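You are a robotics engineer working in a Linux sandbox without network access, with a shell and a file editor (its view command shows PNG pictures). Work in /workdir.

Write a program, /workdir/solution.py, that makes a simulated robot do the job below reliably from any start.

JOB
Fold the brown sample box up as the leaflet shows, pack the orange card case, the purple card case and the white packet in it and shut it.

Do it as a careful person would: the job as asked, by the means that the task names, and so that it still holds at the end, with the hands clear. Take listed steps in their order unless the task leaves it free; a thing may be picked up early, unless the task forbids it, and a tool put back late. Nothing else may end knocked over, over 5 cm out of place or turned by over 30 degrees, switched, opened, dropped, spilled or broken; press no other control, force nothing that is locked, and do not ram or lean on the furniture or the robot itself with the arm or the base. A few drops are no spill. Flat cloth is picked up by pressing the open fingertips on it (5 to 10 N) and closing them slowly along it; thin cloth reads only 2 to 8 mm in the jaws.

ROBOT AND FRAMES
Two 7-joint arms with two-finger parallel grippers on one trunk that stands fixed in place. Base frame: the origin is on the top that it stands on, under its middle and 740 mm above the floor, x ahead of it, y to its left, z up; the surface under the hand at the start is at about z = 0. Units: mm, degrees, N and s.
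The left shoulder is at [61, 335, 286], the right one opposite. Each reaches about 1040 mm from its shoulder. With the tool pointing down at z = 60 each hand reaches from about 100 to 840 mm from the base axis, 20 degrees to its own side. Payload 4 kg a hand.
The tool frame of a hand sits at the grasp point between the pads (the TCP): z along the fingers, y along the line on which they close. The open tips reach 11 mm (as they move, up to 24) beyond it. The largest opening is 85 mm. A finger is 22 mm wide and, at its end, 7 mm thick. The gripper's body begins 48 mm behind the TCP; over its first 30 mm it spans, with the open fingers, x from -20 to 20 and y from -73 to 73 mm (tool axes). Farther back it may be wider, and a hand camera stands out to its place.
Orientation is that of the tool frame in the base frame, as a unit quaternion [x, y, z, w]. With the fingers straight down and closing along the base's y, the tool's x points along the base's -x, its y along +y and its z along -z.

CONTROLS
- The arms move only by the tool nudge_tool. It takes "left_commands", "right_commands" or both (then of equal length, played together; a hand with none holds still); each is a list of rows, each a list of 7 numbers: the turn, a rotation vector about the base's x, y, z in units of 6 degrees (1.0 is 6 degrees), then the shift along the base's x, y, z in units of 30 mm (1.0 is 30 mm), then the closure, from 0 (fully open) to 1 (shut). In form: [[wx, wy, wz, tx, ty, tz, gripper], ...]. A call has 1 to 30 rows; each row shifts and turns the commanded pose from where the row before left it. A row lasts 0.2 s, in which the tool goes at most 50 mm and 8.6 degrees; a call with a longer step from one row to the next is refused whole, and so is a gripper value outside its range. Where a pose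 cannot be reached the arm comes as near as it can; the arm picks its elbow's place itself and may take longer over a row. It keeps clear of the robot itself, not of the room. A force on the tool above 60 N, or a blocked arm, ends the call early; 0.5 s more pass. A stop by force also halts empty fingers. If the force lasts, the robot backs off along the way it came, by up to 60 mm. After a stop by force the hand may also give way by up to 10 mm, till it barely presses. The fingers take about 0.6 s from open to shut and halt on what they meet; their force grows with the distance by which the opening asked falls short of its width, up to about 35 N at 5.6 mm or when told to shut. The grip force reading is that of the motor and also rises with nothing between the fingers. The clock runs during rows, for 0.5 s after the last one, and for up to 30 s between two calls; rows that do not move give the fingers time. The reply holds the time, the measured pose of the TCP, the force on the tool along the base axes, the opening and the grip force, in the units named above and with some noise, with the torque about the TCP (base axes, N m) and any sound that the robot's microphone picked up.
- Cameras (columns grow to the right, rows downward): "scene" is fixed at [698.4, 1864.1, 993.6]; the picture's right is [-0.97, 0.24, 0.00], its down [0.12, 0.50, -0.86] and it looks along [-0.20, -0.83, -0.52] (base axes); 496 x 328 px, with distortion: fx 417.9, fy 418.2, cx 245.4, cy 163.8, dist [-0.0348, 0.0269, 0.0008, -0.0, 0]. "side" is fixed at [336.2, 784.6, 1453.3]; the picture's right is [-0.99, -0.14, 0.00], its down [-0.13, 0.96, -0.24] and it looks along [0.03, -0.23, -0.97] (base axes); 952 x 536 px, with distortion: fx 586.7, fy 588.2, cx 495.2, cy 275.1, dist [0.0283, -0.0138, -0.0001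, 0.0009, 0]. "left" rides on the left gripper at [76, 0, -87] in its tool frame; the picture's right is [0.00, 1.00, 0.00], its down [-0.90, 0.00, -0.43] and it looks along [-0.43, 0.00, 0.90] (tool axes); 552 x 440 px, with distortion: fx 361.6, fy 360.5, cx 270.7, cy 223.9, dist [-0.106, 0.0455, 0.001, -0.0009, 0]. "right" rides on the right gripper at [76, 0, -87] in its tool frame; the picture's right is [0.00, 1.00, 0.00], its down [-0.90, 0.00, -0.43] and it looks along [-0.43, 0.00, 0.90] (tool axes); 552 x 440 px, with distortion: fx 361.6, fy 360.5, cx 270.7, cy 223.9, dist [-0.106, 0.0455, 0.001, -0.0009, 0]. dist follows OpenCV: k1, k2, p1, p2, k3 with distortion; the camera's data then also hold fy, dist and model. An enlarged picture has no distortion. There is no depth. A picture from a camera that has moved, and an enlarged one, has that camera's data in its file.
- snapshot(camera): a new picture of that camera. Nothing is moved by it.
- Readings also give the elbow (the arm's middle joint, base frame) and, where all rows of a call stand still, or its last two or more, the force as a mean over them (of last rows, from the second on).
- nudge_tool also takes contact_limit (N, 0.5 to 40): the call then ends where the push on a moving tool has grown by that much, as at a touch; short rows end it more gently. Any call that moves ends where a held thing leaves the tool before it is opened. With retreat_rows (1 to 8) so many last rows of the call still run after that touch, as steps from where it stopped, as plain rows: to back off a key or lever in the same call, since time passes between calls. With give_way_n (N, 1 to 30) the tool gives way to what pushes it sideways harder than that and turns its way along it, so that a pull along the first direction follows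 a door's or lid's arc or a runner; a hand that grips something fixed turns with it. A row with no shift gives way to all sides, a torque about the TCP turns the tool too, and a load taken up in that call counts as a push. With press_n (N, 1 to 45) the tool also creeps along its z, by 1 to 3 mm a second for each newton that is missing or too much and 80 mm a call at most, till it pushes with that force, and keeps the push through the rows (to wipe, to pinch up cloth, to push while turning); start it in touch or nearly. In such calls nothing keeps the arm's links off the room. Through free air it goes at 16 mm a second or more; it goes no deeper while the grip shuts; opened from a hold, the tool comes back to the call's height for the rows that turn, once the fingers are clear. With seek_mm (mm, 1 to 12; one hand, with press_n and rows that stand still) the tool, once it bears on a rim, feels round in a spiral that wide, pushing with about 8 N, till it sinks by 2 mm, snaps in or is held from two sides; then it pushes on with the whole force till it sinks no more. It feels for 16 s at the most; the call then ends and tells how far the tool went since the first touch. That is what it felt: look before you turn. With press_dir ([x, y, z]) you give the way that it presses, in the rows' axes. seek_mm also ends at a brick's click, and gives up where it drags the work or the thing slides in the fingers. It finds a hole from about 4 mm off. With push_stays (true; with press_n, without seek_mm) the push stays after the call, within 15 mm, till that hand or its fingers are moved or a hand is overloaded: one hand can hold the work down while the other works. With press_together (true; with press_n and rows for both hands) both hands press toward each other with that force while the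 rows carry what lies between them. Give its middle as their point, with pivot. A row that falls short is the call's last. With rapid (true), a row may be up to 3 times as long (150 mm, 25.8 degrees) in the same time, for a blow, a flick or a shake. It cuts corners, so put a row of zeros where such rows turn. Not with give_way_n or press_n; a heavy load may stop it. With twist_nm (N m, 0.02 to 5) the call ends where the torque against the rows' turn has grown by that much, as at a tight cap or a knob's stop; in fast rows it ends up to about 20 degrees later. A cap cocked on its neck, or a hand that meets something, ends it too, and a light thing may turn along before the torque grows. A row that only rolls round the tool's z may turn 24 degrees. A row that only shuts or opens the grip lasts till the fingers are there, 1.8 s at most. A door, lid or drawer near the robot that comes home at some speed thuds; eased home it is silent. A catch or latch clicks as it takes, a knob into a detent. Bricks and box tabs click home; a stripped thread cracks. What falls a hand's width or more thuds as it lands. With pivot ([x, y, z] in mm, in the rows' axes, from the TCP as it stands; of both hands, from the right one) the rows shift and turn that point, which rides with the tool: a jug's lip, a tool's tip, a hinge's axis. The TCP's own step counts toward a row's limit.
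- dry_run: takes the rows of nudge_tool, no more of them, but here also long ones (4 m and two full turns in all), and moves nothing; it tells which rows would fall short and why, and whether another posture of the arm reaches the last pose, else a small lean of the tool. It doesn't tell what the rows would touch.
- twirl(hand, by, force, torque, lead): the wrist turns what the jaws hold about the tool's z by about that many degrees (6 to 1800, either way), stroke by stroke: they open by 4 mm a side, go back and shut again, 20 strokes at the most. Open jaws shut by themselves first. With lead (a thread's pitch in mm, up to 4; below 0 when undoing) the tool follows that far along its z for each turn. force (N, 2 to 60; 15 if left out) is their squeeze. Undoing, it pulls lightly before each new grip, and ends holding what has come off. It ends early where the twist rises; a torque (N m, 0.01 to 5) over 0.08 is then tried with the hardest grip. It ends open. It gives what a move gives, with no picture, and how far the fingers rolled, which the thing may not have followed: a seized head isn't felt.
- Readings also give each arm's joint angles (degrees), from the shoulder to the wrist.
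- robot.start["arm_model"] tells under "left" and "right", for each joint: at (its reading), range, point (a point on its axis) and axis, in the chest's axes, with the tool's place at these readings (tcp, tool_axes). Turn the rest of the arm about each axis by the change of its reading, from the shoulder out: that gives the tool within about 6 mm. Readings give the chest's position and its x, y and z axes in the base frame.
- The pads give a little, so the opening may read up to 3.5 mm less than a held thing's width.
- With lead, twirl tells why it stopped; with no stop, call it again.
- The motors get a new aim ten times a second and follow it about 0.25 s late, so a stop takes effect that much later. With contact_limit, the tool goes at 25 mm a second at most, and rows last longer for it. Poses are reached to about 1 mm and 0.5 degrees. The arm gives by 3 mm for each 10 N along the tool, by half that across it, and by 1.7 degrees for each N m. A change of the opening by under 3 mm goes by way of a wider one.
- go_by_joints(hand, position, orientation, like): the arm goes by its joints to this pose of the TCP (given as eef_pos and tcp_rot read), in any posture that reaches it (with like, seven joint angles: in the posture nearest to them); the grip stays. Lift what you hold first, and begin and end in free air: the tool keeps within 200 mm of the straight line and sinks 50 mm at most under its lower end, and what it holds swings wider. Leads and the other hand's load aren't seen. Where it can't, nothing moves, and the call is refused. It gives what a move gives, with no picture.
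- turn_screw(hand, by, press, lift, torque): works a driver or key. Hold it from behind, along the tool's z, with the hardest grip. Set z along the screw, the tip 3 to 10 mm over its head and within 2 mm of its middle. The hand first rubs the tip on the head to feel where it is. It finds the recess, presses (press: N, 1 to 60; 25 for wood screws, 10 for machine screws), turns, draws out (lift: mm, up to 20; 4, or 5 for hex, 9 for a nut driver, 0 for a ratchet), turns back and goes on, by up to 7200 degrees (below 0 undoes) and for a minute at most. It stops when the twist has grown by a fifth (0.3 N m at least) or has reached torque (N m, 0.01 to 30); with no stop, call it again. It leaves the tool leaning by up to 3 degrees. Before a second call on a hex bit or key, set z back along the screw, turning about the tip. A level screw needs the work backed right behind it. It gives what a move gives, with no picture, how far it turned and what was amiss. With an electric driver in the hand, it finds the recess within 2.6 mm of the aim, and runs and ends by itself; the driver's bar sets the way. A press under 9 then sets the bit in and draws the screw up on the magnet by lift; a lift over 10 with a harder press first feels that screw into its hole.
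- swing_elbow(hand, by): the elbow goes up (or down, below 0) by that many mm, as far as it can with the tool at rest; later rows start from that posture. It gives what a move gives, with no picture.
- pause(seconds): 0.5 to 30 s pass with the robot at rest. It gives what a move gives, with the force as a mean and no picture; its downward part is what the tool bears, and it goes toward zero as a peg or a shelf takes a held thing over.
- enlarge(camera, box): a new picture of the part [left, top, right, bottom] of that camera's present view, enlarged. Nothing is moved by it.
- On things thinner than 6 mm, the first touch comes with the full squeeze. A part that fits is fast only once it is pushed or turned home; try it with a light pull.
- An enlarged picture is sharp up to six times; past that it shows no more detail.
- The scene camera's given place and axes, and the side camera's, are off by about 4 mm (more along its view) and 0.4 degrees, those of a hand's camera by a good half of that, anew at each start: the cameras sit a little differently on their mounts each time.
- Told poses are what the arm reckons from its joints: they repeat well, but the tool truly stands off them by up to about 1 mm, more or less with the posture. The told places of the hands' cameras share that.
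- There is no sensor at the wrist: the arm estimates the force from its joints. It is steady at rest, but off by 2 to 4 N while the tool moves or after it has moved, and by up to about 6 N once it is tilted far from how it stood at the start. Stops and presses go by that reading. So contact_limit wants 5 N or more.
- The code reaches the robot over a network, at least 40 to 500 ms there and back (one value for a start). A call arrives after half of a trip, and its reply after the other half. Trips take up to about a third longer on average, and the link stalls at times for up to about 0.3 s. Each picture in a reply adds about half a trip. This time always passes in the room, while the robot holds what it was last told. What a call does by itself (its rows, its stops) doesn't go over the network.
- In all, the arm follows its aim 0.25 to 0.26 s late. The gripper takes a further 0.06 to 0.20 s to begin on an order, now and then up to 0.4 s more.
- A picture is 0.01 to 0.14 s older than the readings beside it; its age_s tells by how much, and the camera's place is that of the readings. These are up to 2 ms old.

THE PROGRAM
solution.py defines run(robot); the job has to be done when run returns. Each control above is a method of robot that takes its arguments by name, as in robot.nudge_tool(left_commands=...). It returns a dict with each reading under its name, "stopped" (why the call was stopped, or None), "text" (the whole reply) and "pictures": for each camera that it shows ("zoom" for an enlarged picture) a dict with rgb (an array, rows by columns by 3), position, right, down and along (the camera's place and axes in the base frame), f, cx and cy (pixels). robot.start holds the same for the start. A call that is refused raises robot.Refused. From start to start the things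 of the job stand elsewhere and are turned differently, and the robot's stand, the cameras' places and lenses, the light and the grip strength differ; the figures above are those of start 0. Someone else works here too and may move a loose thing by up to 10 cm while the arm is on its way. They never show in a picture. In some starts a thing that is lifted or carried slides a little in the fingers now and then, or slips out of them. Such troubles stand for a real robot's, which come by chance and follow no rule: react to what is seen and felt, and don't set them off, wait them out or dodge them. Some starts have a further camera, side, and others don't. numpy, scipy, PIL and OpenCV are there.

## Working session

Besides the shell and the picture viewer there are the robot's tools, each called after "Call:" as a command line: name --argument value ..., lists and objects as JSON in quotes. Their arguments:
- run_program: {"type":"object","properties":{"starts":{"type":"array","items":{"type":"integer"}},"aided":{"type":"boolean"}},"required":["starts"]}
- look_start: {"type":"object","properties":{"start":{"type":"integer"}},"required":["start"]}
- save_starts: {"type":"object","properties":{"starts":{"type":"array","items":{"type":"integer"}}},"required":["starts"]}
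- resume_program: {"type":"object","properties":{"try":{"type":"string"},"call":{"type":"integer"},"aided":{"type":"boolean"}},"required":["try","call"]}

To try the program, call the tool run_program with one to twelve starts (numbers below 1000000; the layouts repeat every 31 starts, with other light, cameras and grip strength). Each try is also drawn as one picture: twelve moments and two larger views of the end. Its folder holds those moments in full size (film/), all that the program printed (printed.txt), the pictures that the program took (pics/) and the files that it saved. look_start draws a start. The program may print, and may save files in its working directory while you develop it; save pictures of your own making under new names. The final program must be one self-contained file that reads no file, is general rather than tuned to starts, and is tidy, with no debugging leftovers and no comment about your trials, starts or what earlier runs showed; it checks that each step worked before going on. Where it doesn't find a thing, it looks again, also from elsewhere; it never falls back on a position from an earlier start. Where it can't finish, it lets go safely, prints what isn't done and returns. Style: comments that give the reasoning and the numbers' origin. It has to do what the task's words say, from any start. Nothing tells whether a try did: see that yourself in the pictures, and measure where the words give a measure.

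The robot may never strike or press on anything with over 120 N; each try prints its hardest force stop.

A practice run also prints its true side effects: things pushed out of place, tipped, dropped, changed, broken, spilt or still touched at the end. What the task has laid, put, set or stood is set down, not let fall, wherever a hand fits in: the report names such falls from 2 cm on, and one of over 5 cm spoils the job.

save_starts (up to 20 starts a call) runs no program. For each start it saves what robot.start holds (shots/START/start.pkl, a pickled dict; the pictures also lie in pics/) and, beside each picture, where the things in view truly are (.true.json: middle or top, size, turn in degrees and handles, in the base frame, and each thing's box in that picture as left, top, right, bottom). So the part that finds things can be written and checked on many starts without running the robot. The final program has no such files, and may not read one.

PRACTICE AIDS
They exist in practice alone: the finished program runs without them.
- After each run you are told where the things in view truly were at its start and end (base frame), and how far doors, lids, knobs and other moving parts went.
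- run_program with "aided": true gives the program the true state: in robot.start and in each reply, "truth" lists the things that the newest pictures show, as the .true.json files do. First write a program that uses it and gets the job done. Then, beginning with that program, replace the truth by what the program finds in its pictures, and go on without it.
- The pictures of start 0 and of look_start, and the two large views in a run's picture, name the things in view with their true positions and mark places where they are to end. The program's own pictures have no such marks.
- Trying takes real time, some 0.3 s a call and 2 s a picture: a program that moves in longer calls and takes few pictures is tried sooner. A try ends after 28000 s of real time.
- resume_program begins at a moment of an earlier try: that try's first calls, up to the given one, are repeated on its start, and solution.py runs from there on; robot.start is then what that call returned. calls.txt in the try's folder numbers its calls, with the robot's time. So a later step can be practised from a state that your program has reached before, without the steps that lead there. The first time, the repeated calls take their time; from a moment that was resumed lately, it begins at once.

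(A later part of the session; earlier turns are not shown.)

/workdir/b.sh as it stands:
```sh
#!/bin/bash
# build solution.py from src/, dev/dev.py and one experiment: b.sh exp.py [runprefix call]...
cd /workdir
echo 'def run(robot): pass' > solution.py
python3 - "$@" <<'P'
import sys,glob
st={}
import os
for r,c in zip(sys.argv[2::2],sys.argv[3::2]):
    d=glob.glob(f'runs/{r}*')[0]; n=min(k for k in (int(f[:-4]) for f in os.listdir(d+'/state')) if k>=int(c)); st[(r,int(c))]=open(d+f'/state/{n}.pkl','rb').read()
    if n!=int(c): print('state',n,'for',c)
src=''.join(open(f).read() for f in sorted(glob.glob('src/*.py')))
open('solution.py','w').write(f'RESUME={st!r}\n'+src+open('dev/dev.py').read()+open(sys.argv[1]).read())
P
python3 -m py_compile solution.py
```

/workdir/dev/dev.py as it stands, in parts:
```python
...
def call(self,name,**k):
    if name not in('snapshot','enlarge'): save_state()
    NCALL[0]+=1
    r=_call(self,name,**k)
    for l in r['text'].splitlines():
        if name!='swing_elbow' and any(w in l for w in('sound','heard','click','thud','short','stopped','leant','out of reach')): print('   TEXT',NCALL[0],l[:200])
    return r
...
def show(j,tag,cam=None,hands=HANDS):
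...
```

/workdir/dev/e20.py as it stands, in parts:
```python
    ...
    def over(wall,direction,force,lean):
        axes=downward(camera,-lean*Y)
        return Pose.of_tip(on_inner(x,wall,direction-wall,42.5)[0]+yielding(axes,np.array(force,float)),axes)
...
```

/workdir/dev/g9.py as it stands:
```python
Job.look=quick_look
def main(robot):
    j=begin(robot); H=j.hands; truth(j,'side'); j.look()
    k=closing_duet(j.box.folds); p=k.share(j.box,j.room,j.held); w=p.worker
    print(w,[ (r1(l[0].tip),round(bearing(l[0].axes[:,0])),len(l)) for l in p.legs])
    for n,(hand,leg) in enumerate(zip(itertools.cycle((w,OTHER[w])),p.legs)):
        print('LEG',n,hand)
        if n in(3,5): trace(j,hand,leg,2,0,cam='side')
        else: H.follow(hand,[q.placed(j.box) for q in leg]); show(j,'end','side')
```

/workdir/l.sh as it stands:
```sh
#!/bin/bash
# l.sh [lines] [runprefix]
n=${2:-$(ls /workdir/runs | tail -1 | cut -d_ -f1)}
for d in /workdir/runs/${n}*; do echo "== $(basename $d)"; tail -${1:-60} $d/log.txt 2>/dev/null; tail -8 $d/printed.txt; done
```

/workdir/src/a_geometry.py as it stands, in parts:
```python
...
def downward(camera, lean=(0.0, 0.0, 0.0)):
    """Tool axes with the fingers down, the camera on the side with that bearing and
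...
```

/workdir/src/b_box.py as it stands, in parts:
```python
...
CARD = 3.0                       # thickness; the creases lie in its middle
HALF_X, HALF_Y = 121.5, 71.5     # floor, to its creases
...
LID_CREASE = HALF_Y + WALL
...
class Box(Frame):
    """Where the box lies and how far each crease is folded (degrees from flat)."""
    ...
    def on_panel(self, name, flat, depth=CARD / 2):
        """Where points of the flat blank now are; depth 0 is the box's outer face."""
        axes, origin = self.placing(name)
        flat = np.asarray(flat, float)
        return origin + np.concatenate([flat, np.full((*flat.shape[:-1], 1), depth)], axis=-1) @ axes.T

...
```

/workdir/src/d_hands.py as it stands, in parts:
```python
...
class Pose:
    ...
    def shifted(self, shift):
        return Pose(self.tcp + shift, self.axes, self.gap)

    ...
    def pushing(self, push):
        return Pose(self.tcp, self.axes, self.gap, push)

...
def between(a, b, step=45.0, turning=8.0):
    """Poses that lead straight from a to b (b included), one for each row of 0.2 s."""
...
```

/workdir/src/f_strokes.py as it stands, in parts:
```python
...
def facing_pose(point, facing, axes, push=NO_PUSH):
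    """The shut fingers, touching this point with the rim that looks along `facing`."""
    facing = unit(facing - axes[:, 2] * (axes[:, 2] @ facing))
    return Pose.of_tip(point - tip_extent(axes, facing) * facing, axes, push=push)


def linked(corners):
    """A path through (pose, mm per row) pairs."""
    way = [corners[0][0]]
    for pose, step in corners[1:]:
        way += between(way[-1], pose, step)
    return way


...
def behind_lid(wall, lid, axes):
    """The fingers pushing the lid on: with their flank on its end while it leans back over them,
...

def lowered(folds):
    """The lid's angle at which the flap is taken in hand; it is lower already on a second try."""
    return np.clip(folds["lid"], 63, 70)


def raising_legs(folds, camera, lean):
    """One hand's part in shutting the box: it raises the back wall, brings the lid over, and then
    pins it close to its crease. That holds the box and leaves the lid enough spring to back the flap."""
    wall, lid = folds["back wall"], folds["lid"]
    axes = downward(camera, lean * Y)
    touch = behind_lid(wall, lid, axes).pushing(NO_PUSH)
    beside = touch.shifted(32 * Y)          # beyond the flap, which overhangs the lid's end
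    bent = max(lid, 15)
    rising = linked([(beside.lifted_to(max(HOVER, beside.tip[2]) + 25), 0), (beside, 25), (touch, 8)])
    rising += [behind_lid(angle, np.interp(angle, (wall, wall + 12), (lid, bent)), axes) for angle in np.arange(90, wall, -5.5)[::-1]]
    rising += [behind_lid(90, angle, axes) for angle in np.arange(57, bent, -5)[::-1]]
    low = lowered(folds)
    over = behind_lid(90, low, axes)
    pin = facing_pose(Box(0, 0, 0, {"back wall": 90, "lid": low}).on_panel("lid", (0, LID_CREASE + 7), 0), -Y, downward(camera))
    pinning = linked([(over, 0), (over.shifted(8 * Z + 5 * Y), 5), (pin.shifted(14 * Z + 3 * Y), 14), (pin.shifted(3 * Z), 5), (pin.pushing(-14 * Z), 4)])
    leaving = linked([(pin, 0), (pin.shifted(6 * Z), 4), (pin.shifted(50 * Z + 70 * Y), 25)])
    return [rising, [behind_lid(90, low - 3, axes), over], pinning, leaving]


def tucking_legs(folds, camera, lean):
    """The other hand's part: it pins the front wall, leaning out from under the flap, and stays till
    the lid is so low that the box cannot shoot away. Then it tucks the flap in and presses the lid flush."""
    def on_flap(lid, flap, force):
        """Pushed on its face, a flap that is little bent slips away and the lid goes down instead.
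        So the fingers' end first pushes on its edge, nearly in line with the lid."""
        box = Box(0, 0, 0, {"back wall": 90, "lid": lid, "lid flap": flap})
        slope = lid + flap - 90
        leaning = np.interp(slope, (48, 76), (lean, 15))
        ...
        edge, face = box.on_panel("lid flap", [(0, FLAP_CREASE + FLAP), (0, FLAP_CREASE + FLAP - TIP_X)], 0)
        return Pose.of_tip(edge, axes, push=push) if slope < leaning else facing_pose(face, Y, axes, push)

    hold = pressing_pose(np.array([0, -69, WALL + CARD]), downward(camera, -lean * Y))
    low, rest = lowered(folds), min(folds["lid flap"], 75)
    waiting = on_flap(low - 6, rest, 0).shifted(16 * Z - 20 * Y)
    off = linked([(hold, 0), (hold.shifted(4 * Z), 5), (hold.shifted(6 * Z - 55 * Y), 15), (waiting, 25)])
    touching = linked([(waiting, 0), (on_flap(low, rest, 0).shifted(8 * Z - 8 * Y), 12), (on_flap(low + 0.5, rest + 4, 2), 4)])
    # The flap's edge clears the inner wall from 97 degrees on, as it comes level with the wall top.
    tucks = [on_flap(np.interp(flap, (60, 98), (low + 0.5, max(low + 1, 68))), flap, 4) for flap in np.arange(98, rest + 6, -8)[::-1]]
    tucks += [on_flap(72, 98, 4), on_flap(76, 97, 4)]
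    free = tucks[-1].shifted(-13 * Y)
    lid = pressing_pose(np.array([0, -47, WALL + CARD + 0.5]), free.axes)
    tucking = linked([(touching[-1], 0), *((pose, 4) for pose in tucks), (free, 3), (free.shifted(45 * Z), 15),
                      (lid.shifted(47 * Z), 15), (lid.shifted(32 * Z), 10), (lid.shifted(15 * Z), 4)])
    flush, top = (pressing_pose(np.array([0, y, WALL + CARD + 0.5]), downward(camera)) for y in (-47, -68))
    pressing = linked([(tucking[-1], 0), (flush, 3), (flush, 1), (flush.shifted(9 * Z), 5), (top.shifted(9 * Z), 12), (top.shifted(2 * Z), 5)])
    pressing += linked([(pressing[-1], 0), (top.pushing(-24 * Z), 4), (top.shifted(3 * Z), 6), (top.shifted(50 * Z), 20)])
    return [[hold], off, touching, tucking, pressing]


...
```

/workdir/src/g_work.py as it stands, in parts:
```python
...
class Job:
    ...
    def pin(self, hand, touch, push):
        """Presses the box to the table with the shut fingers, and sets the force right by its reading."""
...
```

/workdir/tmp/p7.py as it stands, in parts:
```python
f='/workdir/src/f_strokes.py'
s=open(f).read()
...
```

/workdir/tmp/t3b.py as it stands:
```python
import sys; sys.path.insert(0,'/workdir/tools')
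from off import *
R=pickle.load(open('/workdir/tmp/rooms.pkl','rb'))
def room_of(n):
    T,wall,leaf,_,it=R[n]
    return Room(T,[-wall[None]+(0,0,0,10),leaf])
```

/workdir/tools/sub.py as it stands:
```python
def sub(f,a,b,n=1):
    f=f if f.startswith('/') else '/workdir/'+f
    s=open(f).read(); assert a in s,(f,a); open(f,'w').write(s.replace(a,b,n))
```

```bash
cd /workdir && ./l.sh 60 | cut -c1-200 | tail -32 | sed -E 's/ (LFE|LBE|RFE|RBE|LW|RW|LS|RS)=[0-9]+//g'; cd tools; timeout 560 python3 sim.py 7 12 6 0 14 3 -v
```

```text
[186] 2 aim [0.0, -93.1, 115.6] p[0, 0, 0] lead 0  d[-0.0, 1.5] 0.0  | r [0.7, -92.3, 116.3] f[0, -4, 0]
[187] 4 aim [0.0, -88.8, 99.8] p[0, 0, 0] lead 0  d[-0.0, 1.5] -0.0 | r [0.0, -87.7, 100.1] f[0, -2, 2]
[188] 6 aim [0.0, -84.4, 94.0] p[0, 1, 0] lead 1  d[-0.0, 1.5] -0.0  | r [0.6, -83.5, 93.9] f[-2, -3, 1]
[189] 8 aim [0.0, -80.0, 88.1] p[0, 2, -1] lead 1  d[-0.0, 1.5] -0.0  | r [0.4, -78.8, 88.1] f[-1, -4, 2]
LEG 4 left
[191] end t=512 box [392.7, -143.3] y86.4 FW=89 WT=85 IW=94 BW=90 LID=64 FL=55 | l [0.1, 77.6, 49.3] f[0, 0, 16] | r [0.3, -78.9, 88.1] f[-1, -3, 3]
LEG 5 right
[192] ready t=512 box [392.7, -143.3] y86.4 FW=89 WT=85 IW=94 BW=90 LID=64 FL=55 | l [0.1, 77.6, 49.3] f[0, 0, 16] | r [0.3, -78.9, 88.1] f[-1, -3, 3]
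[193] 2 aim [0.0, -79.2, 86.0] p[0, 2, -1] lead 2  d[-0.0, 1.5] -0.0 FL=58 | r [0.1, -77.7, 85.9] f[0, -4, 2]
[194] 4 aim [-0.0, -77.5, 81.6] p[0, 4, -2] lead 3  d[-0.0, 1.5] -0.0 FL=66 | r [0.2, -75.0, 80.9] f[-2, -4, 1]
[195] 6 aim [-0.0, -75.6, 76.5] p[0, 4, -2] lead 3  d[-0.0, 1.5] -0.0 BW=89 LID=68 FL=70 | r [0.4, -73.5, 75.6] f[0, -5, 2]
[196] 8 aim [0.0, -74.4, 73.2] p[0, 4, -2] lead 3  d[-0.0, 1.5] -0.0 BW=88 LID=70 FL=77 | r [0.2, -71.8, 72.8] f[-1, -5, 2]
[197] 10 aim [-0.0, -72.6, 70.6] p[0, 4, -2] lead 3  d[-0.0, 1.5] -0.0 BW=87 LID=72 FL=83 | r [0.3, -70.7, 70.5] f[-1, -8, 4]
[198] 12 aim [0.0, -70.2, 68.6] p[0, 4, -1] lead 3  d[-0.0, 1.5] -0.0 BW=86 LID=74 FL=90 | r [0.1, -68.2, 69.2] f[1, -5, 2]
[199] 14 aim [0.0, -71.1, 62.5] p[0, 4, -1] lead 3  d[-0.0, 1.5] -0.0 LID=77 | r [0.1, -69.5, 62.8] f[-1, -5, 2]
[200] 16 aim [0.0, -72.0, 56.3] p[0, 4, -1] lead 3  d[-0.0, 1.5] -0.0 LID=79 | r [0.1, -70.9, 57.3] f[-1, -4, 6]
[201] 18 aim [0.0, -72.8, 50.2] p[0, 4, -1] lead 3  d[-0.0, 1.5] -0.0 FL=89 | r [0.4, -72.3, 52.5] f[-2, -6, 8]
[202] 20 aim [0.0, -77.2, 50.2] p[0, 3, -1] lead 2  d[-0.0, 1.5] -0.0  | r [0.2, -74.0, 49.3] f[-2, -2, 3]
[203] 22 aim [0.0, -81.5, 50.2] p[0, 1, 0] lead 1  d[-0.0, 1.5] -0.0  | r [-0.3, -80.9, 50.3] f[-2, -1, 2]
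[204] 24 aim [0.0, -85.8, 50.2] p[0, 0, 0] lead 0  d[0.0, 0.8] -0.0  | r [-0.2, -85.7, 50.9] f[-3, -2, 3]
[205] 26 aim [0.0, -85.8, 80.2] p[0, 0, 0] lead 0  d[0.0, 0.8] -0.0  | r [0.3, -85.7, 80.6] f[-1, -1, 1]
[206] 28 aim [0.0, -72.9, 96.3] p[0, 0, 0] lead 0  d[0.0, 0.8] -0.0  | r [0.3, -72.6, 97.0] f[-1, -2, 0]
[207] 30 aim [0.0, -47.0, 98.3] p[0, 0, 0] lead 0  d[0.0, 0.8] -0.0  | r [-0.1, -47.1, 99.2] f[-1, -3, 2]
[208] 32 aim [0.0, -47.0, 83.3] p[0, 0, 0] lead 0  d[0.0, 0.5] -0.0  | r [-0.2, -46.8, 85.0] f[-2, -1, 4]
[209] 34 aim [0.0, -47.0, 76.5] p[0, 0, 0] lead 0  d[0.0, 0.5] -0.0  | r [-0.2, -46.8, 84.5] f[-3, 2, 17]
[210] 36 aim [0.0, -47.0, 69.7] p[0, 0, 0] lead 0  d[0.0, 0.5] -0.0 WT=89 IW=90 | r [-0.2, -47.1, 83.6] f[-4, 5, 30]
[211] 38 aim [0.0, -47.0, 66.3] p[0, 0, 0] lead 0  d[0.0, 0.5] -0.0 WT=92 IW=87 | r [-0.2, -47.2, 83.2] f[-4, 6, 38]
LEG 6 left
[213] end t=534 box [393.8, -143.2] y86.3 FW=89 WT=95 IW=84 BW=86 LID=80 FL=88 | l [0.0, 147.7, 101.0] f[0, -1, 1] | r [-0.1, -47.4, 82.7] f[-4, 6, 37]
LEG 7 right
   TEXT 214 stopped in row 7 (right hand): the force on the tool passed its limit at 65 N (the readings are from after the stop); the commanded pose is now the measured one
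[215] end t=536 box [393.8, -143.2] y86.3 FW=89 WT=95 IW=84 BW=86 LID=79 FL=88 | l [-0.1, 147.4, 100.1] f[0, -1, 2] | r [0.1, -49.7, 82.3] f[-3, 1, 6]
7/0 FAIL Trouble('no place to take the left hand out of the way') fold_up>perform>prepare>settle>clear_away>carry>travel>make_way t88 looks 8 cpu 13 |l[299, -411]y-54 ls10 r:o[107, -51]>[110, 150] r:p[166, -138]>[-100, -130]
12/0 FAIL Trouble('no place to take the right hand out of the way') fold_up>perform>prepare>settle>clear_away>carry>travel>make_way t172 looks 18 cpu 21 l:o[273, -137]>[285, -165] l:w[32, -211]>[180, -235] |r[151, 82]y124 ls12 r:p[234, -395]>[285, -445] r:o[285, -165]>[460, -375] l:w[176, -231]>[-205, 185]
6/0 ok t619 looks 62 cpu 19 ls8 l:o[592, 567]>[670, 675] l:w[628, 430]>[565, 745] |l[363, 359]y-3 rs27 lfe19 rfe20 fw12 |l[305, 275]y-3 iw31 |r[302, 435]y-126 lbe13 rbe30 bw17 llw13 rlw33 |l[321, 356]y144 lf28 l:oIN l:pIN l:wIN l17
0/0 ok t657 looks 70 cpu 21 l:p[647, 402]>[705, 395] |l[286, 448]y-115 rs15 l:o[462, 703]>[495, 745] l:w[598, 247]>[670, 220] |l[383, 351]y14 ls12 lfe30 rfe31 fw13 |r[369, 268]y29 iw21 lbe15 |l[337, 403]y-163 rbe25 bw29 llw35 rlw26 lf13 |l[341, 374]y165 l:oIN l:p[705, 395]>[565, 150] r:pIN l:wIN l17
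14/0 FAIL Trouble('no place to take the right hand out of the way') fold_up>perform>prepare>settle>clear_away>carry>travel>make_way t117 looks 10 cpu 19 ls10 r:o[70, -191]>[-100, -130] r:p[130, 12]>[-65, 150] l:w[213, -93]>[-205, -25]
3/0 ok t581 looks 58 cpu 18 rs32 r:o[466, -113]>[600, -270] |r[302, -4]y154 ls31 lfe32 rfe25 fw28 iw22 lbe29 rbe13 bw23 llw20 rlw29 r:p[458, -284]>[495, -340] |r[228, 9]y-127 lf33 r:oIN r:pIN r:wIN l26
```

```bash
cd /workdir && python3 - <<'E'
import sys; sys.path.insert(0,'tools')
from sub import sub
f='src/f_strokes.py'
s=open(f).read()
a=s.index('    pin = facing_pose(Box(0, 0, 0, {"back wall": 90, "lid": low})'); b=s.index('def tucking_legs')
s=s[:a]+'''    stop = facing_pose(np.array([0, HALF_Y + CARD / 2, 32]), -Y, downward(camera))
    backing = linked([(over, 0), (over.shifted(8 * Z + 5 * Y), 5), (stop.shifted(28 * Z + 9 * Y), 16), (stop.shifted(7 * Y), 10), (stop, 3)])
    leaving = linked([(stop, 0), (stop.shifted(12 * Y), 6), (stop.shifted(70 * Z + 60 * Y), 25)])
    return [rising, [behind_lid(90, low - 3, axes), over], backing, leaving]


'''+s[b:]
open(f,'w').write(s)
sub(f,'''pins it close to its crease. That holds the box and leaves the lid enough spring to back the flap."""''','''stands behind the back wall as a stop, against which the flap is pushed."""''')
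sub(f,'''    # The flap's edge clears the inner wall from 97 degrees on, as it comes level with the wall top.
    tucks = [on_flap(np.interp(flap, (60, 98), (low + 0.5, max(low + 1, 68))), flap, 4) for flap in np.arange(98, rest + 6, -8)[::-1]]
    tucks += [on_flap(72, 98, 4), on_flap(76, 97, 4)]
''','''    # The flap's edge clears the inner wall from 97 degrees on, as it comes level with the wall top;
    # the rest is for the give of the other arm.
    tucks = [on_flap(np.interp(flap, (60, TUCK), (low + 0.5, max(low + 1, 68))), flap, 5) for flap in np.arange(TUCK, rest + 6, -8)[::-1]]
    tucks += [on_flap(72, TUCK, 5), on_flap(77, TUCK - 2, 5)]
''')
sub(f,'def lowered(folds):','TUCK = 106\n\n\ndef lowered(folds):')
E
cat >> dev/g9.py <<'E'
    H.call('pause',seconds=10); show(j,'later','side')
E
./b.sh dev/g9.py 070_start3 176
```

```text
(no output)
```

Call:
resume_program --try "070_start3" --call 176 --aided true

```text
start 3: the program ran to its end; ended at 551 s after 42 calls; force stops 0; side effects: none; picture: runs/076_start3/film.png
truly, at the start (base frame, mm): brown sample box middle [197.0, -139.0, 2.0], turned 168.0 degrees; orange card case middle [466.0, -113.0, 9.0], turned 131.0 degrees; brown sample box inside top [197.0, -141.0, 3.0], turned 168.0 degrees; purple card case middle [458.0, -284.0, 9.0], turned -84.0 degrees; white packet middle [272.0, -491.0, 10.0], turned 158.0 degrees; brown sample box left front ear middle [358.0, -74.0, 2.0], turned to -0.0 degrees (shut 90.0, open 0.0); brown sample box left side middle [339.0, -169.0, 2.0], turned to 0.0 degrees (shut 90.0, open 0.0); brown sample box left lid wing middle [290.0, -349.0, 2.0], turned to 0.0 degrees (shut 90.0, open 0.0); brown sample box inner wall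 middle [228.0, 3.0, 2.0], turned to -0.0 degrees (shut 90.0, open 0.0); brown sample box wall top middle [222.0, -21.0, 2.0], turned to -0.0 degrees (shut 90.0, open 0.0)
truly, at the end (base frame, mm): brown sample box middle [411.0, -144.0, 2.0], turned 86.0 degrees; orange card case middle [405.0, -207.0, 12.0], turned 86.0 degrees; brown sample box inside top [409.0, -144.0, 3.0], turned 86.0 degrees; purple card case middle [413.0, -81.0, 12.0], turned -93.0 degrees; white packet middle [405.0, -142.0, 13.0], turned -94.0 degrees; brown sample box lid middle [310.0, -138.0, 103.0], turned to 39.3 degrees (shut 90.0, open 0.0); brown sample box wall top middle [479.0, -149.0, 47.0], turned to 84.7 degrees (shut 90.0, open 0.0); brown sample box lid flap middle [326.0, -139.0, 177.0], turned to 65.2 degrees (shut 90.0, open 0.0); brown sample box inner wall middle [476.0, -148.0, 25.0], turned to 94.3 degrees (shut 90.0, open 0.0); brown sample box front wall middle [483.0, -149.0, 24.0], turned to 89.4 degrees (shut 90.0, open 0.0); brown sample box back wall middle [325.0, -139.0, 19.0], turned to 50.1 degrees (shut 90.0, open 0.0); brown sample box left front ear middle [473.0, -242.0, 25.0], turned to 89.6 degrees (shut 90.0, open 0.0); brown sample box left lid wing middle [320.0, -256.0, 106.0], turned to 88.0 degrees (shut 90.0, open 0.0); brown sample box right lid wing middle [334.0, -22.0, 106.0], turned to 88.1 degrees (shut 90.0, open 0.0); brown sample box right side middle [418.0, -23.0, 24.0], turned to 89.4 degrees (shut 90.0, open 0.0); brown sample box left back ear middle [335.0, -236.0, 24.0], turned to 86.0 degrees (shut 90.0, open 0.0)
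truly, parts that move: brown sample box left front ear turns from 90 (shut) to 0 (open) degrees: -0 at the start, -0 to 90.3 on the way, 89.6 at the end; brown sample box left side turns from 90 (shut) to 0 (open) degrees: 0 at the start, 0 to 90 on the way, 89 at the end; brown sample box left lid wing turns from 90 (shut) to 0 (open) degrees: 0 at the start, 0 to 88 on the way, 88 at the end; brown sample box inner wall turns from 90 (shut) to 0 (open) degrees: -0 at the start, -0 to 94.3 on the way, 94.3 at the end; brown sample box wall top turns from 90 (shut) to 0 (open) degrees: -0 at the start, -0 to 85.1 on the way, 84.7 at the end; brown sample box front wall turns from 90 (shut) to 0 (open) degrees: 90.5 at the start, 89.3 to 90.6 on the way, 89.4 at the end; brown sample box lid flap turns from 90 (shut) to 0 (open) degrees: 53.4 at the start, 53 to 118 on the way, 65.2 at the end; brown sample box lid turns from 90 (shut) to 0 (open) degrees: -0 at the start, -0 to 70.6 on the way, 39.3 at the end
```

```bash
cd /workdir && ./l.sh 60 | cut -c1-200 | tail -30 | sed -E 's/ (LFE|LBE|RFE|RBE|LW|RW|LS|RS)=[0-9]+//g'
```

```text
[189] 8 aim [0.0, -80.0, 88.1] p[0, 2, -1] lead 1  d[-0.7, 0.8] -0.4 FL=55 | r [0.1, -78.8, 88.6] f[-1, -4, 1]
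LEG 4 left
[191] end t=511 box [399.3, -144.0] y86.0 FW=89 WT=85 IW=94 BW=90 LID=60 FL=69 | l [0.6, 80.2, 31.8] f[1, 4, 1] | r [-0.1, -79.0, 88.8] f[-2, -4, 2]
LEG 5 right
[192] ready t=511 box [399.3, -144.0] y86.0 FW=89 WT=85 IW=94 BW=90 LID=60 FL=69 | l [0.6, 80.2, 31.8] f[1, 4, 1] | r [-0.1, -79.0, 88.8] f[-2, -4, 2]
[193] 2 aim [0.0, -79.2, 86.1] p[0, 3, -1] lead 2  d[-0.3, -5.2] -0.4 FL=73 | r [-0.0, -78.0, 86.0] f[-2, -5, 3]
[194] 4 aim [0.0, -77.4, 81.9] p[0, 4, -2] lead 3  d[-0.3, -5.2] -0.4 LID=62 FL=83 | r [0.0, -75.6, 81.5] f[-2, -5, 2]
[195] 6 aim [0.0, -75.4, 77.1] p[0, 5, -2] lead 3  d[-0.3, -5.2] -0.4 LID=63 FL=90 | r [-0.0, -73.8, 76.7] f[-2, -7, 4]
[196] 8 aim [0.0, -74.1, 74.2] p[0, 5, -2] lead 4  d[-0.3, -5.2] -0.4 LID=65 FL=98 | r [0.2, -72.3, 73.9] f[0, -7, 3]
[197] 10 aim [0.0, -72.2, 71.9] p[0, 5, -2] lead 4  d[-0.3, -5.2] -0.4 LID=66 FL=104 | r [0.2, -70.5, 72.0] f[-2, -9, 4]
[198] 12 aim [0.0, -69.8, 70.3] p[0, 5, -2] lead 4  d[-0.3, -5.2] -0.4 LID=68 FL=110 | r [0.5, -68.6, 70.5] f[-3, -7, 2]
[199] 14 aim [0.0, -66.7, 67.8] p[0, 5, -2] lead 4  d[-0.3, -5.2] -0.4 LID=70 FL=118 | r [0.4, -65.7, 67.2] f[-3, -7, 4]
[200] 16 aim [0.0, -67.6, 61.8] p[0, 5, -2] lead 4  d[-0.3, -5.2] -0.4  | r [0.5, -66.2, 61.6] f[-3, -6, 4]
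[201] 18 aim [0.0, -68.6, 55.1] p[0, 5, -1] lead 4  d[-0.3, -5.2] -0.4  | r [0.7, -66.5, 54.8] f[-3, -5, 5]
[202] 20 aim [0.0, -69.8, 47.5] p[0, 5, -1] lead 4  d[-0.2, -6.2] -0.4 LID=41 FL=66 | r [0.7, -66.0, 50.7] f[-4, -1, 14]
[203] 22 aim [0.0, -74.1, 47.5] p[0, 3, -1] lead 3  d[-0.0, -9.5] -0.4 BW=85 | r [1.3, -69.3, 50.9] f[-2, 2, 13]
[204] 24 aim [0.0, -78.4, 47.5] p[0, 2, 0] lead 1  d[-0.1, -14.2] -0.0 TILT1 BW=79 LID=45 | r [1.4, -74.5, 50.8] f[-2, 3, 12]
[205] 26 aim [0.0, -82.8, 47.5] p[0, 0, 0] lead 0  d[0.1, -16.2] -0.0 BW=78 LID=47 | r [1.3, -82.0, 49.2] f[-2, -1, 7]
[206] 28 aim [0.0, -82.8, 77.5] p[0, 0, 0] lead 0  d[0.1, -16.2] -0.0  | r [0.4, -82.7, 77.6] f[0, -3, 0]
[207] 30 aim [0.0, -70.8, 94.5] p[0, 0, 0] lead 0  d[0.1, -16.2] -0.0  | r [-0.5, -70.2, 94.7] f[1, -2, 2]
[208] 32 aim [0.0, -47.0, 98.3] p[0, 0, 0] lead 0  d[0.1, -16.2] -0.0  | r [0.1, -46.8, 97.9] f[0, -2, 2]
[209] 34 aim [0.0, -47.0, 83.3] p[0, 0, 0] lead 0  d[0.1, -16.5] -0.0  | r [0.3, -47.0, 83.6] f[0, -1, 3]
[210] 36 aim [0.0, -47.0, 76.5] p[0, 0, 0] lead 0  d[0.1, -16.5] -0.0  | r [-0.1, -46.7, 76.5] f[0, -1, 2]
[211] 38 aim [0.0, -47.0, 69.7] p[0, 0, 0] lead 0  d[0.1, -16.5] -0.0  | r [0.0, -46.7, 70.0] f[1, -1, 4]
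[212] 40 aim [0.0, -47.0, 66.3] p[0, 0, 0] lead 0  d[0.1, -16.5] -0.0  | r [-0.1, -46.7, 66.6] f[-1, -1, 2]
LEG 6 left
[214] end t=534 box [410.6, -144.4] y86.4 FW=89 WT=85 IW=94 BW=50 LID=39 FL=65 | l [-0.1, 138.9, 102.9] f[1, -1, 0] | r [-0.2, -46.6, 66.5] f[0, -1, 2]
LEG 7 right
[216] end t=540 box [410.6, -144.3] y86.5 FW=89 WT=85 IW=94 BW=50 LID=39 FL=65 | l [0.3, 138.7, 102.2] f[0, 0, 1] | r [0.1, -67.3, 99.1] f[-3, -1, 2]
[218] later t=551 box [410.6, -144.3] y86.5 FW=89 WT=85 IW=94 BW=50 LID=39 FL=65 | l [0.3, 138.7, 102.3] f[0, 0, 1] | r [-0.0, -67.1, 98.6] f[-3, -2, 3]
```

```bash
cd /workdir && python3 - <<'E'
import sys; sys.path.insert(0,'tools')
from sub import sub
f='src/f_strokes.py'
s=open(f).read()
a=s.index('    stop = facing_pose(np.array([0, HALF_Y + CARD / 2, 32])'); b=s.index('def tucking_legs')
s=s[:a]+'''    pin = facing_pose(Box(0, 0, 0, {"back wall": 90, "lid": low}).on_panel("lid", (0, LID_CREASE + 10), 0), -Y, downward(camera))
    pinning = linked([(over, 0), (over.shifted(8 * Z + 5 * Y), 5), (pin.shifted(14 * Z + 3 * Y), 14), (pin.shifted(3 * Z), 5), (pin.pushing(-8 * Z), 4)])
    leaving = linked([(pin, 0), (pin.shifted(6 * Z), 4), (pin.shifted(50 * Z + 70 * Y), 25)])
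    return [rising, [behind_lid(90, low - 3, axes), over], pinning, between(pinning[-1], pin.pushing(-24 * Z), 4), leaving]


'''+s[b:]
open(f,'w').write(s)
sub(f,'''stands behind the back wall as a stop, against which the flap is pushed."""''','''pins it beside its crease. It presses lightly while the flap is bent against the lid's spring,
    and then hard enough to take that spring away."""''')
sub(f,'''    # The flap's edge clears the inner wall from 97 degrees on, as it comes level with the wall top;
    # the rest is for the give of the other arm.
    tucks = [on_flap(np.interp(flap, (60, TUCK), (low + 0.5, max(low + 1, 68))), flap, 5) for flap in np.arange(TUCK, rest + 6, -8)[::-1]]
    tucks += [on_flap(72, TUCK, 5), on_flap(77, TUCK - 2, 5)]
    free = tucks[-1].shifted(-13 * Y)
''','''    # The flap's edge clears the inner wall from 97 degrees on, as it comes level with the wall top.
    bending = [on_flap(np.interp(flap, (60, TUCK), (low, max(low, 66))), flap, 5) for flap in np.arange(TUCK, rest + 6, -7)[::-1]]
    tucks = [on_flap(lid, flap, 5) for lid, flap in ((70, TUCK), (72, TUCK), (74, TUCK), (77, TUCK - 2))]
    free = tucks[-1].shifted(-13 * Y)
''')
sub(f,'''tucking = linked([(touching[-1], 0), *((pose, 4) for pose in tucks)''','''tucking = linked([(bending[-1], 0), *((pose, 4) for pose in tucks)''')
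sub(f,'return [[hold], off, touching, tucking, pressing]','return [[hold], off, touching, bending, tucking, pressing]')
sub(f,'TUCK = 106','TUCK = 102')
sub('dev/g9.py','if n in(3,5)','if n in(5,7)')
E
./b.sh dev/g9.py 070_start3 176
```

```text
(no output)
```

Call:
resume_program --try "070_start3" --call 176 --aided true

```text
start 3: the program ran to its end; ended at 550 s after 41 calls; force stops 0; side effects: none; picture: runs/077_start3/film.png
truly, at the start (base frame, mm): brown sample box middle [197.0, -139.0, 2.0], turned 168.0 degrees; orange card case middle [466.0, -113.0, 9.0], turned 131.0 degrees; brown sample box inside top [197.0, -141.0, 3.0], turned 168.0 degrees; purple card case middle [458.0, -284.0, 9.0], turned -84.0 degrees; white packet middle [272.0, -491.0, 10.0], turned 158.0 degrees; brown sample box left front ear middle [358.0, -74.0, 2.0], turned to -0.0 degrees (shut 90.0, open 0.0); brown sample box left side middle [339.0, -169.0, 2.0], turned to 0.0 degrees (shut 90.0, open 0.0); brown sample box left lid wing middle [290.0, -349.0, 2.0], turned to 0.0 degrees (shut 90.0, open 0.0); brown sample box inner wall middle [228.0, 3.0, 2.0], turned to -0.0 degrees (shut 90.0, open 0.0); brown sample box wall top middle [222.0, -21.0, 2.0], turned to -0.0 degrees (shut 90.0, open 0.0)
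truly, at the end (base frame, mm): brown sample box middle [393.0, -144.0, 2.0], turned 86.0 degrees; orange card case middle [387.0, -206.0, 12.0], turned 86.0 degrees; brown sample box inside top [391.0, -143.0, 3.0], turned 86.0 degrees; purple card case middle [395.0, -81.0, 12.0], turned -94.0 degrees; white packet middle [387.0, -142.0, 13.0], turned -94.0 degrees; brown sample box wall top middle [461.0, -148.0, 47.0], turned to 86.1 degrees (shut 90.0, open 0.0); brown sample box lid flap middle [454.0, -148.0, 28.0], turned to 85.1 degrees (shut 90.0, open 0.0); brown sample box inner wall middle [458.0, -148.0, 25.0], turned to 94.5 degrees (shut 90.0, open 0.0); brown sample box front wall middle [465.0, -148.0, 24.0], turned to 89.4 degrees (shut 90.0, open 0.0); brown sample box lid middle [386.0, -143.0, 46.0], turned to 92.9 degrees (shut 90.0, open 0.0); brown sample box back wall middle [320.0, -139.0, 24.0], turned to 87.1 degrees (shut 90.0, open 0.0); brown sample box left front ear middle [455.0, -241.0, 24.0], turned to 89.6 degrees (shut 90.0, open 0.0); brown sample box left back ear middle [318.0, -235.0, 24.0], turned to 89.3 degrees (shut 90.0, open 0.0); brown sample box right back ear middle [331.0, -43.0, 24.0], turned to 89.3 degrees (shut 90.0, open 0.0); brown sample box right lid wing middle [396.0, -26.0, 29.0], turned to 87.6 degrees (shut 90.0, open 0.0); brown sample box left lid wing middle [381.0, -261.0, 29.0], turned to 87.9 degrees (shut 90.0, open 0.0)
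truly, parts that move: brown sample box left front ear turns from 90 (shut) to 0 (open) degrees: -0 at the start, -0 to 90 on the way, 89.6 at the end; brown sample box left side turns from 90 (shut) to 0 (open) degrees: 0 at the start, 0 to 90 on the way, 89 at the end; brown sample box left lid wing turns from 90 (shut) to 0 (open) degrees: 0 at the start, 0 to 88 on the way, 87.9 at the end; brown sample box inner wall turns from 90 (shut) to 0 (open) degrees: -0 at the start, -0 to 94.5 on the way, 94.5 at the end; brown sample box wall top turns from 90 (shut) to 0 (open) degrees: -0 at the start, -0 to 86.1 on the way, 86.1 at the end; brown sample box front wall turns from 90 (shut) to 0 (open) degrees: 90.5 at the start, 89.3 to 90.5 on the way, 89.4 at the end; brown sample box lid flap turns from 90 (shut) to 0 (open) degrees: 53.4 at the start, 53.3 to 95.5 on the way, 85.1 at the end; brown sample box lid turns from 90 (shut) to 0 (open) degrees: -0 at the start, -0 to 92.9 on the way, 92.9 at the end
```

```bash
cd /workdir && ./l.sh 60 | cut -c1-200 | tail -34 | sed -E 's/ (LFE|LBE|RFE|RBE|LW|RW|LS|RS)=[0-9]+//g' | grep -v LEG
```

```text
[186] end t=506 box [392.7, -143.7] y86.4 FW=89 WT=85 IW=94 BW=90 LID=64 FL=55 | l [0.9, 20.4, 74.0] f[1, 1, 6] | r [-0.1, -78.7, 87.8] f[0, -3, 2]
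[188] end t=510 box [392.7, -143.7] y86.4 FW=89 WT=85 IW=94 BW=90 LID=64 FL=56 | l [0.4, 74.9, 51.4] f[1, 1, 12] | r [0.1, -78.4, 88.0] f[-1, -3, 3]
[189] ready t=510 box [392.7, -143.7] y86.4 FW=89 WT=85 IW=94 BW=90 LID=64 FL=56 | l [0.4, 74.9, 51.4] f[1, 1, 12] | r [0.1, -78.4, 88.0] f[-1, -3, 3]
[190] 2 aim [0.0, -76.6, 83.0] p[0, 4, -2] lead 3  d[-0.4, 1.5] -0.0 BW=90 FL=67 | r [0.4, -74.0, 82.6] f[-2, -3, 4]
[191] 4 aim [0.0, -73.5, 76.9] p[0, 5, -2] lead 3  d[-0.0, 1.5] -0.0 BW=87 LID=69 FL=76 | r [1.0, -71.0, 76.0] f[0, -5, 4]
[192] 6 aim [-0.0, -69.9, 73.8] p[0, 5, -2] lead 4  d[-0.4, 1.5] -0.0 BW=86 LID=72 FL=89 | r [0.7, -67.4, 72.9] f[0, -6, 1]
[193] 8 aim [0.0, -67.5, 72.6] p[0, 5, -2] lead 4  d[-0.4, 1.5] -0.0 BW=85 LID=73 FL=95 | r [0.6, -65.4, 71.8] f[-1, -5, 1]
[195] end t=515 box [392.7, -143.7] y86.4 FW=89 WT=85 IW=94 BW=85 LID=74 FL=95 | l [0.2, 78.7, 50.1] f[1, 3, 25] | r [0.5, -65.3, 71.8] f[-1, -5, 2]
[196] ready t=515 box [392.7, -143.7] y86.4 FW=89 WT=85 IW=94 BW=85 LID=74 FL=95 | l [0.2, 78.7, 50.1] f[1, 3, 25] | r [0.5, -65.3, 71.8] f[-1, -5, 2]
[197] 2 aim [0.0, -68.1, 69.6] p[0, 5, -2] lead 4  d[-0.4, 1.5] -0.0 LID=75 | r [0.5, -66.1, 68.8] f[0, -7, 2]
[198] 4 aim [0.0, -69.2, 63.6] p[0, 5, -2] lead 4  d[-0.4, 1.5] -0.0 LID=77 | r [0.6, -67.2, 63.0] f[-1, -7, 2]
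[199] 6 aim [0.0, -69.8, 59.1] p[0, 5, -2] lead 4  d[-0.4, 1.5] -0.0 LID=78 | r [0.3, -67.5, 59.1] f[-1, -6, 3]
[200] 8 aim [0.0, -70.3, 54.5] p[0, 5, -1] lead 4  d[-0.4, 1.5] -0.0 LID=80 | r [0.4, -68.6, 53.8] f[-4, -6, 2]
[201] 10 aim [0.0, -71.6, 47.7] p[0, 5, -1] lead 4  d[-0.4, 1.5] -0.0 LID=82 FL=95 | r [0.6, -69.2, 48.2] f[-2, -5, 6]
[202] 12 aim [0.0, -75.9, 47.7] p[0, 3, -1] lead 3  d[-0.4, 1.5] -0.0 FL=91 | r [0.3, -72.1, 47.6] f[-2, -2, 6]
[203] 14 aim [0.0, -80.2, 47.7] p[0, 2, 0] lead 1  d[-0.4, 1.5] -0.0  | r [-0.3, -78.7, 47.4] f[-2, -1, 3]
[204] 16 aim [0.0, -84.6, 47.7] p[0, 0, 0] lead 0  d[-0.4, 1.5] -0.0  | r [0.5, -83.8, 48.6] f[-2, -1, 2]
[205] 18 aim [0.0, -84.6, 77.7] p[0, 0, 0] lead 0  d[-0.4, 1.5] -0.0  | r [0.7, -84.2, 77.9] f[-1, -2, 2]
[206] 20 aim [0.0, -72.1, 94.6] p[0, 0, 0] lead 0  d[-0.3, 1.1] -0.1  | r [0.3, -71.9, 96.0] f[0, -2, 2]
[207] 22 aim [0.0, -47.0, 98.3] p[0, 0, 0] lead 0  d[-0.3, 1.1] -0.1  | r [0.6, -46.4, 99.0] f[-1, -3, 2]
[208] 24 aim [0.0, -47.0, 83.3] p[0, 0, 0] lead 0  d[-0.3, 0.8] -0.0  | r [-0.2, -46.9, 83.9] f[0, -1, 1]
[209] 26 aim [0.0, -47.0, 76.5] p[0, 0, 0] lead 0  d[-0.3, 0.8] -0.0  | r [0.3, -46.7, 77.3] f[-1, -2, 2]
[210] 28 aim [0.0, -47.0, 69.7] p[0, 0, 0] lead 0  d[-0.3, 0.8] -0.0 LID=85 | r [0.4, -47.3, 71.0] f[0, -3, 3]
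[211] 30 aim [0.0, -47.0, 66.3] p[0, 0, 0] lead 0  d[-0.3, 0.8] -0.0 LID=86 | r [0.1, -46.8, 67.2] f[0, -2, 4]
[213] end t=533 box [393.2, -143.6] y86.3 FW=89 WT=85 IW=94 BW=86 LID=86 FL=91 | l [0.4, 144.9, 101.4] f[-1, 1, 1] | r [0.1, -46.9, 67.0] f[0, -2, 3]
[215] end t=539 box [393.0, -143.7] y86.4 FW=89 WT=86 IW=94 BW=87 LID=93 FL=85 | l [0.4, 144.8, 101.5] f[-1, 0, 2] | r [0.4, -67.2, 99.8] f[-2, 0, 3]
[217] later t=550 box [393.0, -143.7] y86.4 FW=89 WT=86 IW=94 BW=87 LID=93 FL=85 | l [0.4, 144.8, 101.5] f[-1, 1, 2] | r [0.3, -66.9, 99.0] f[-3, -1, 3]
```

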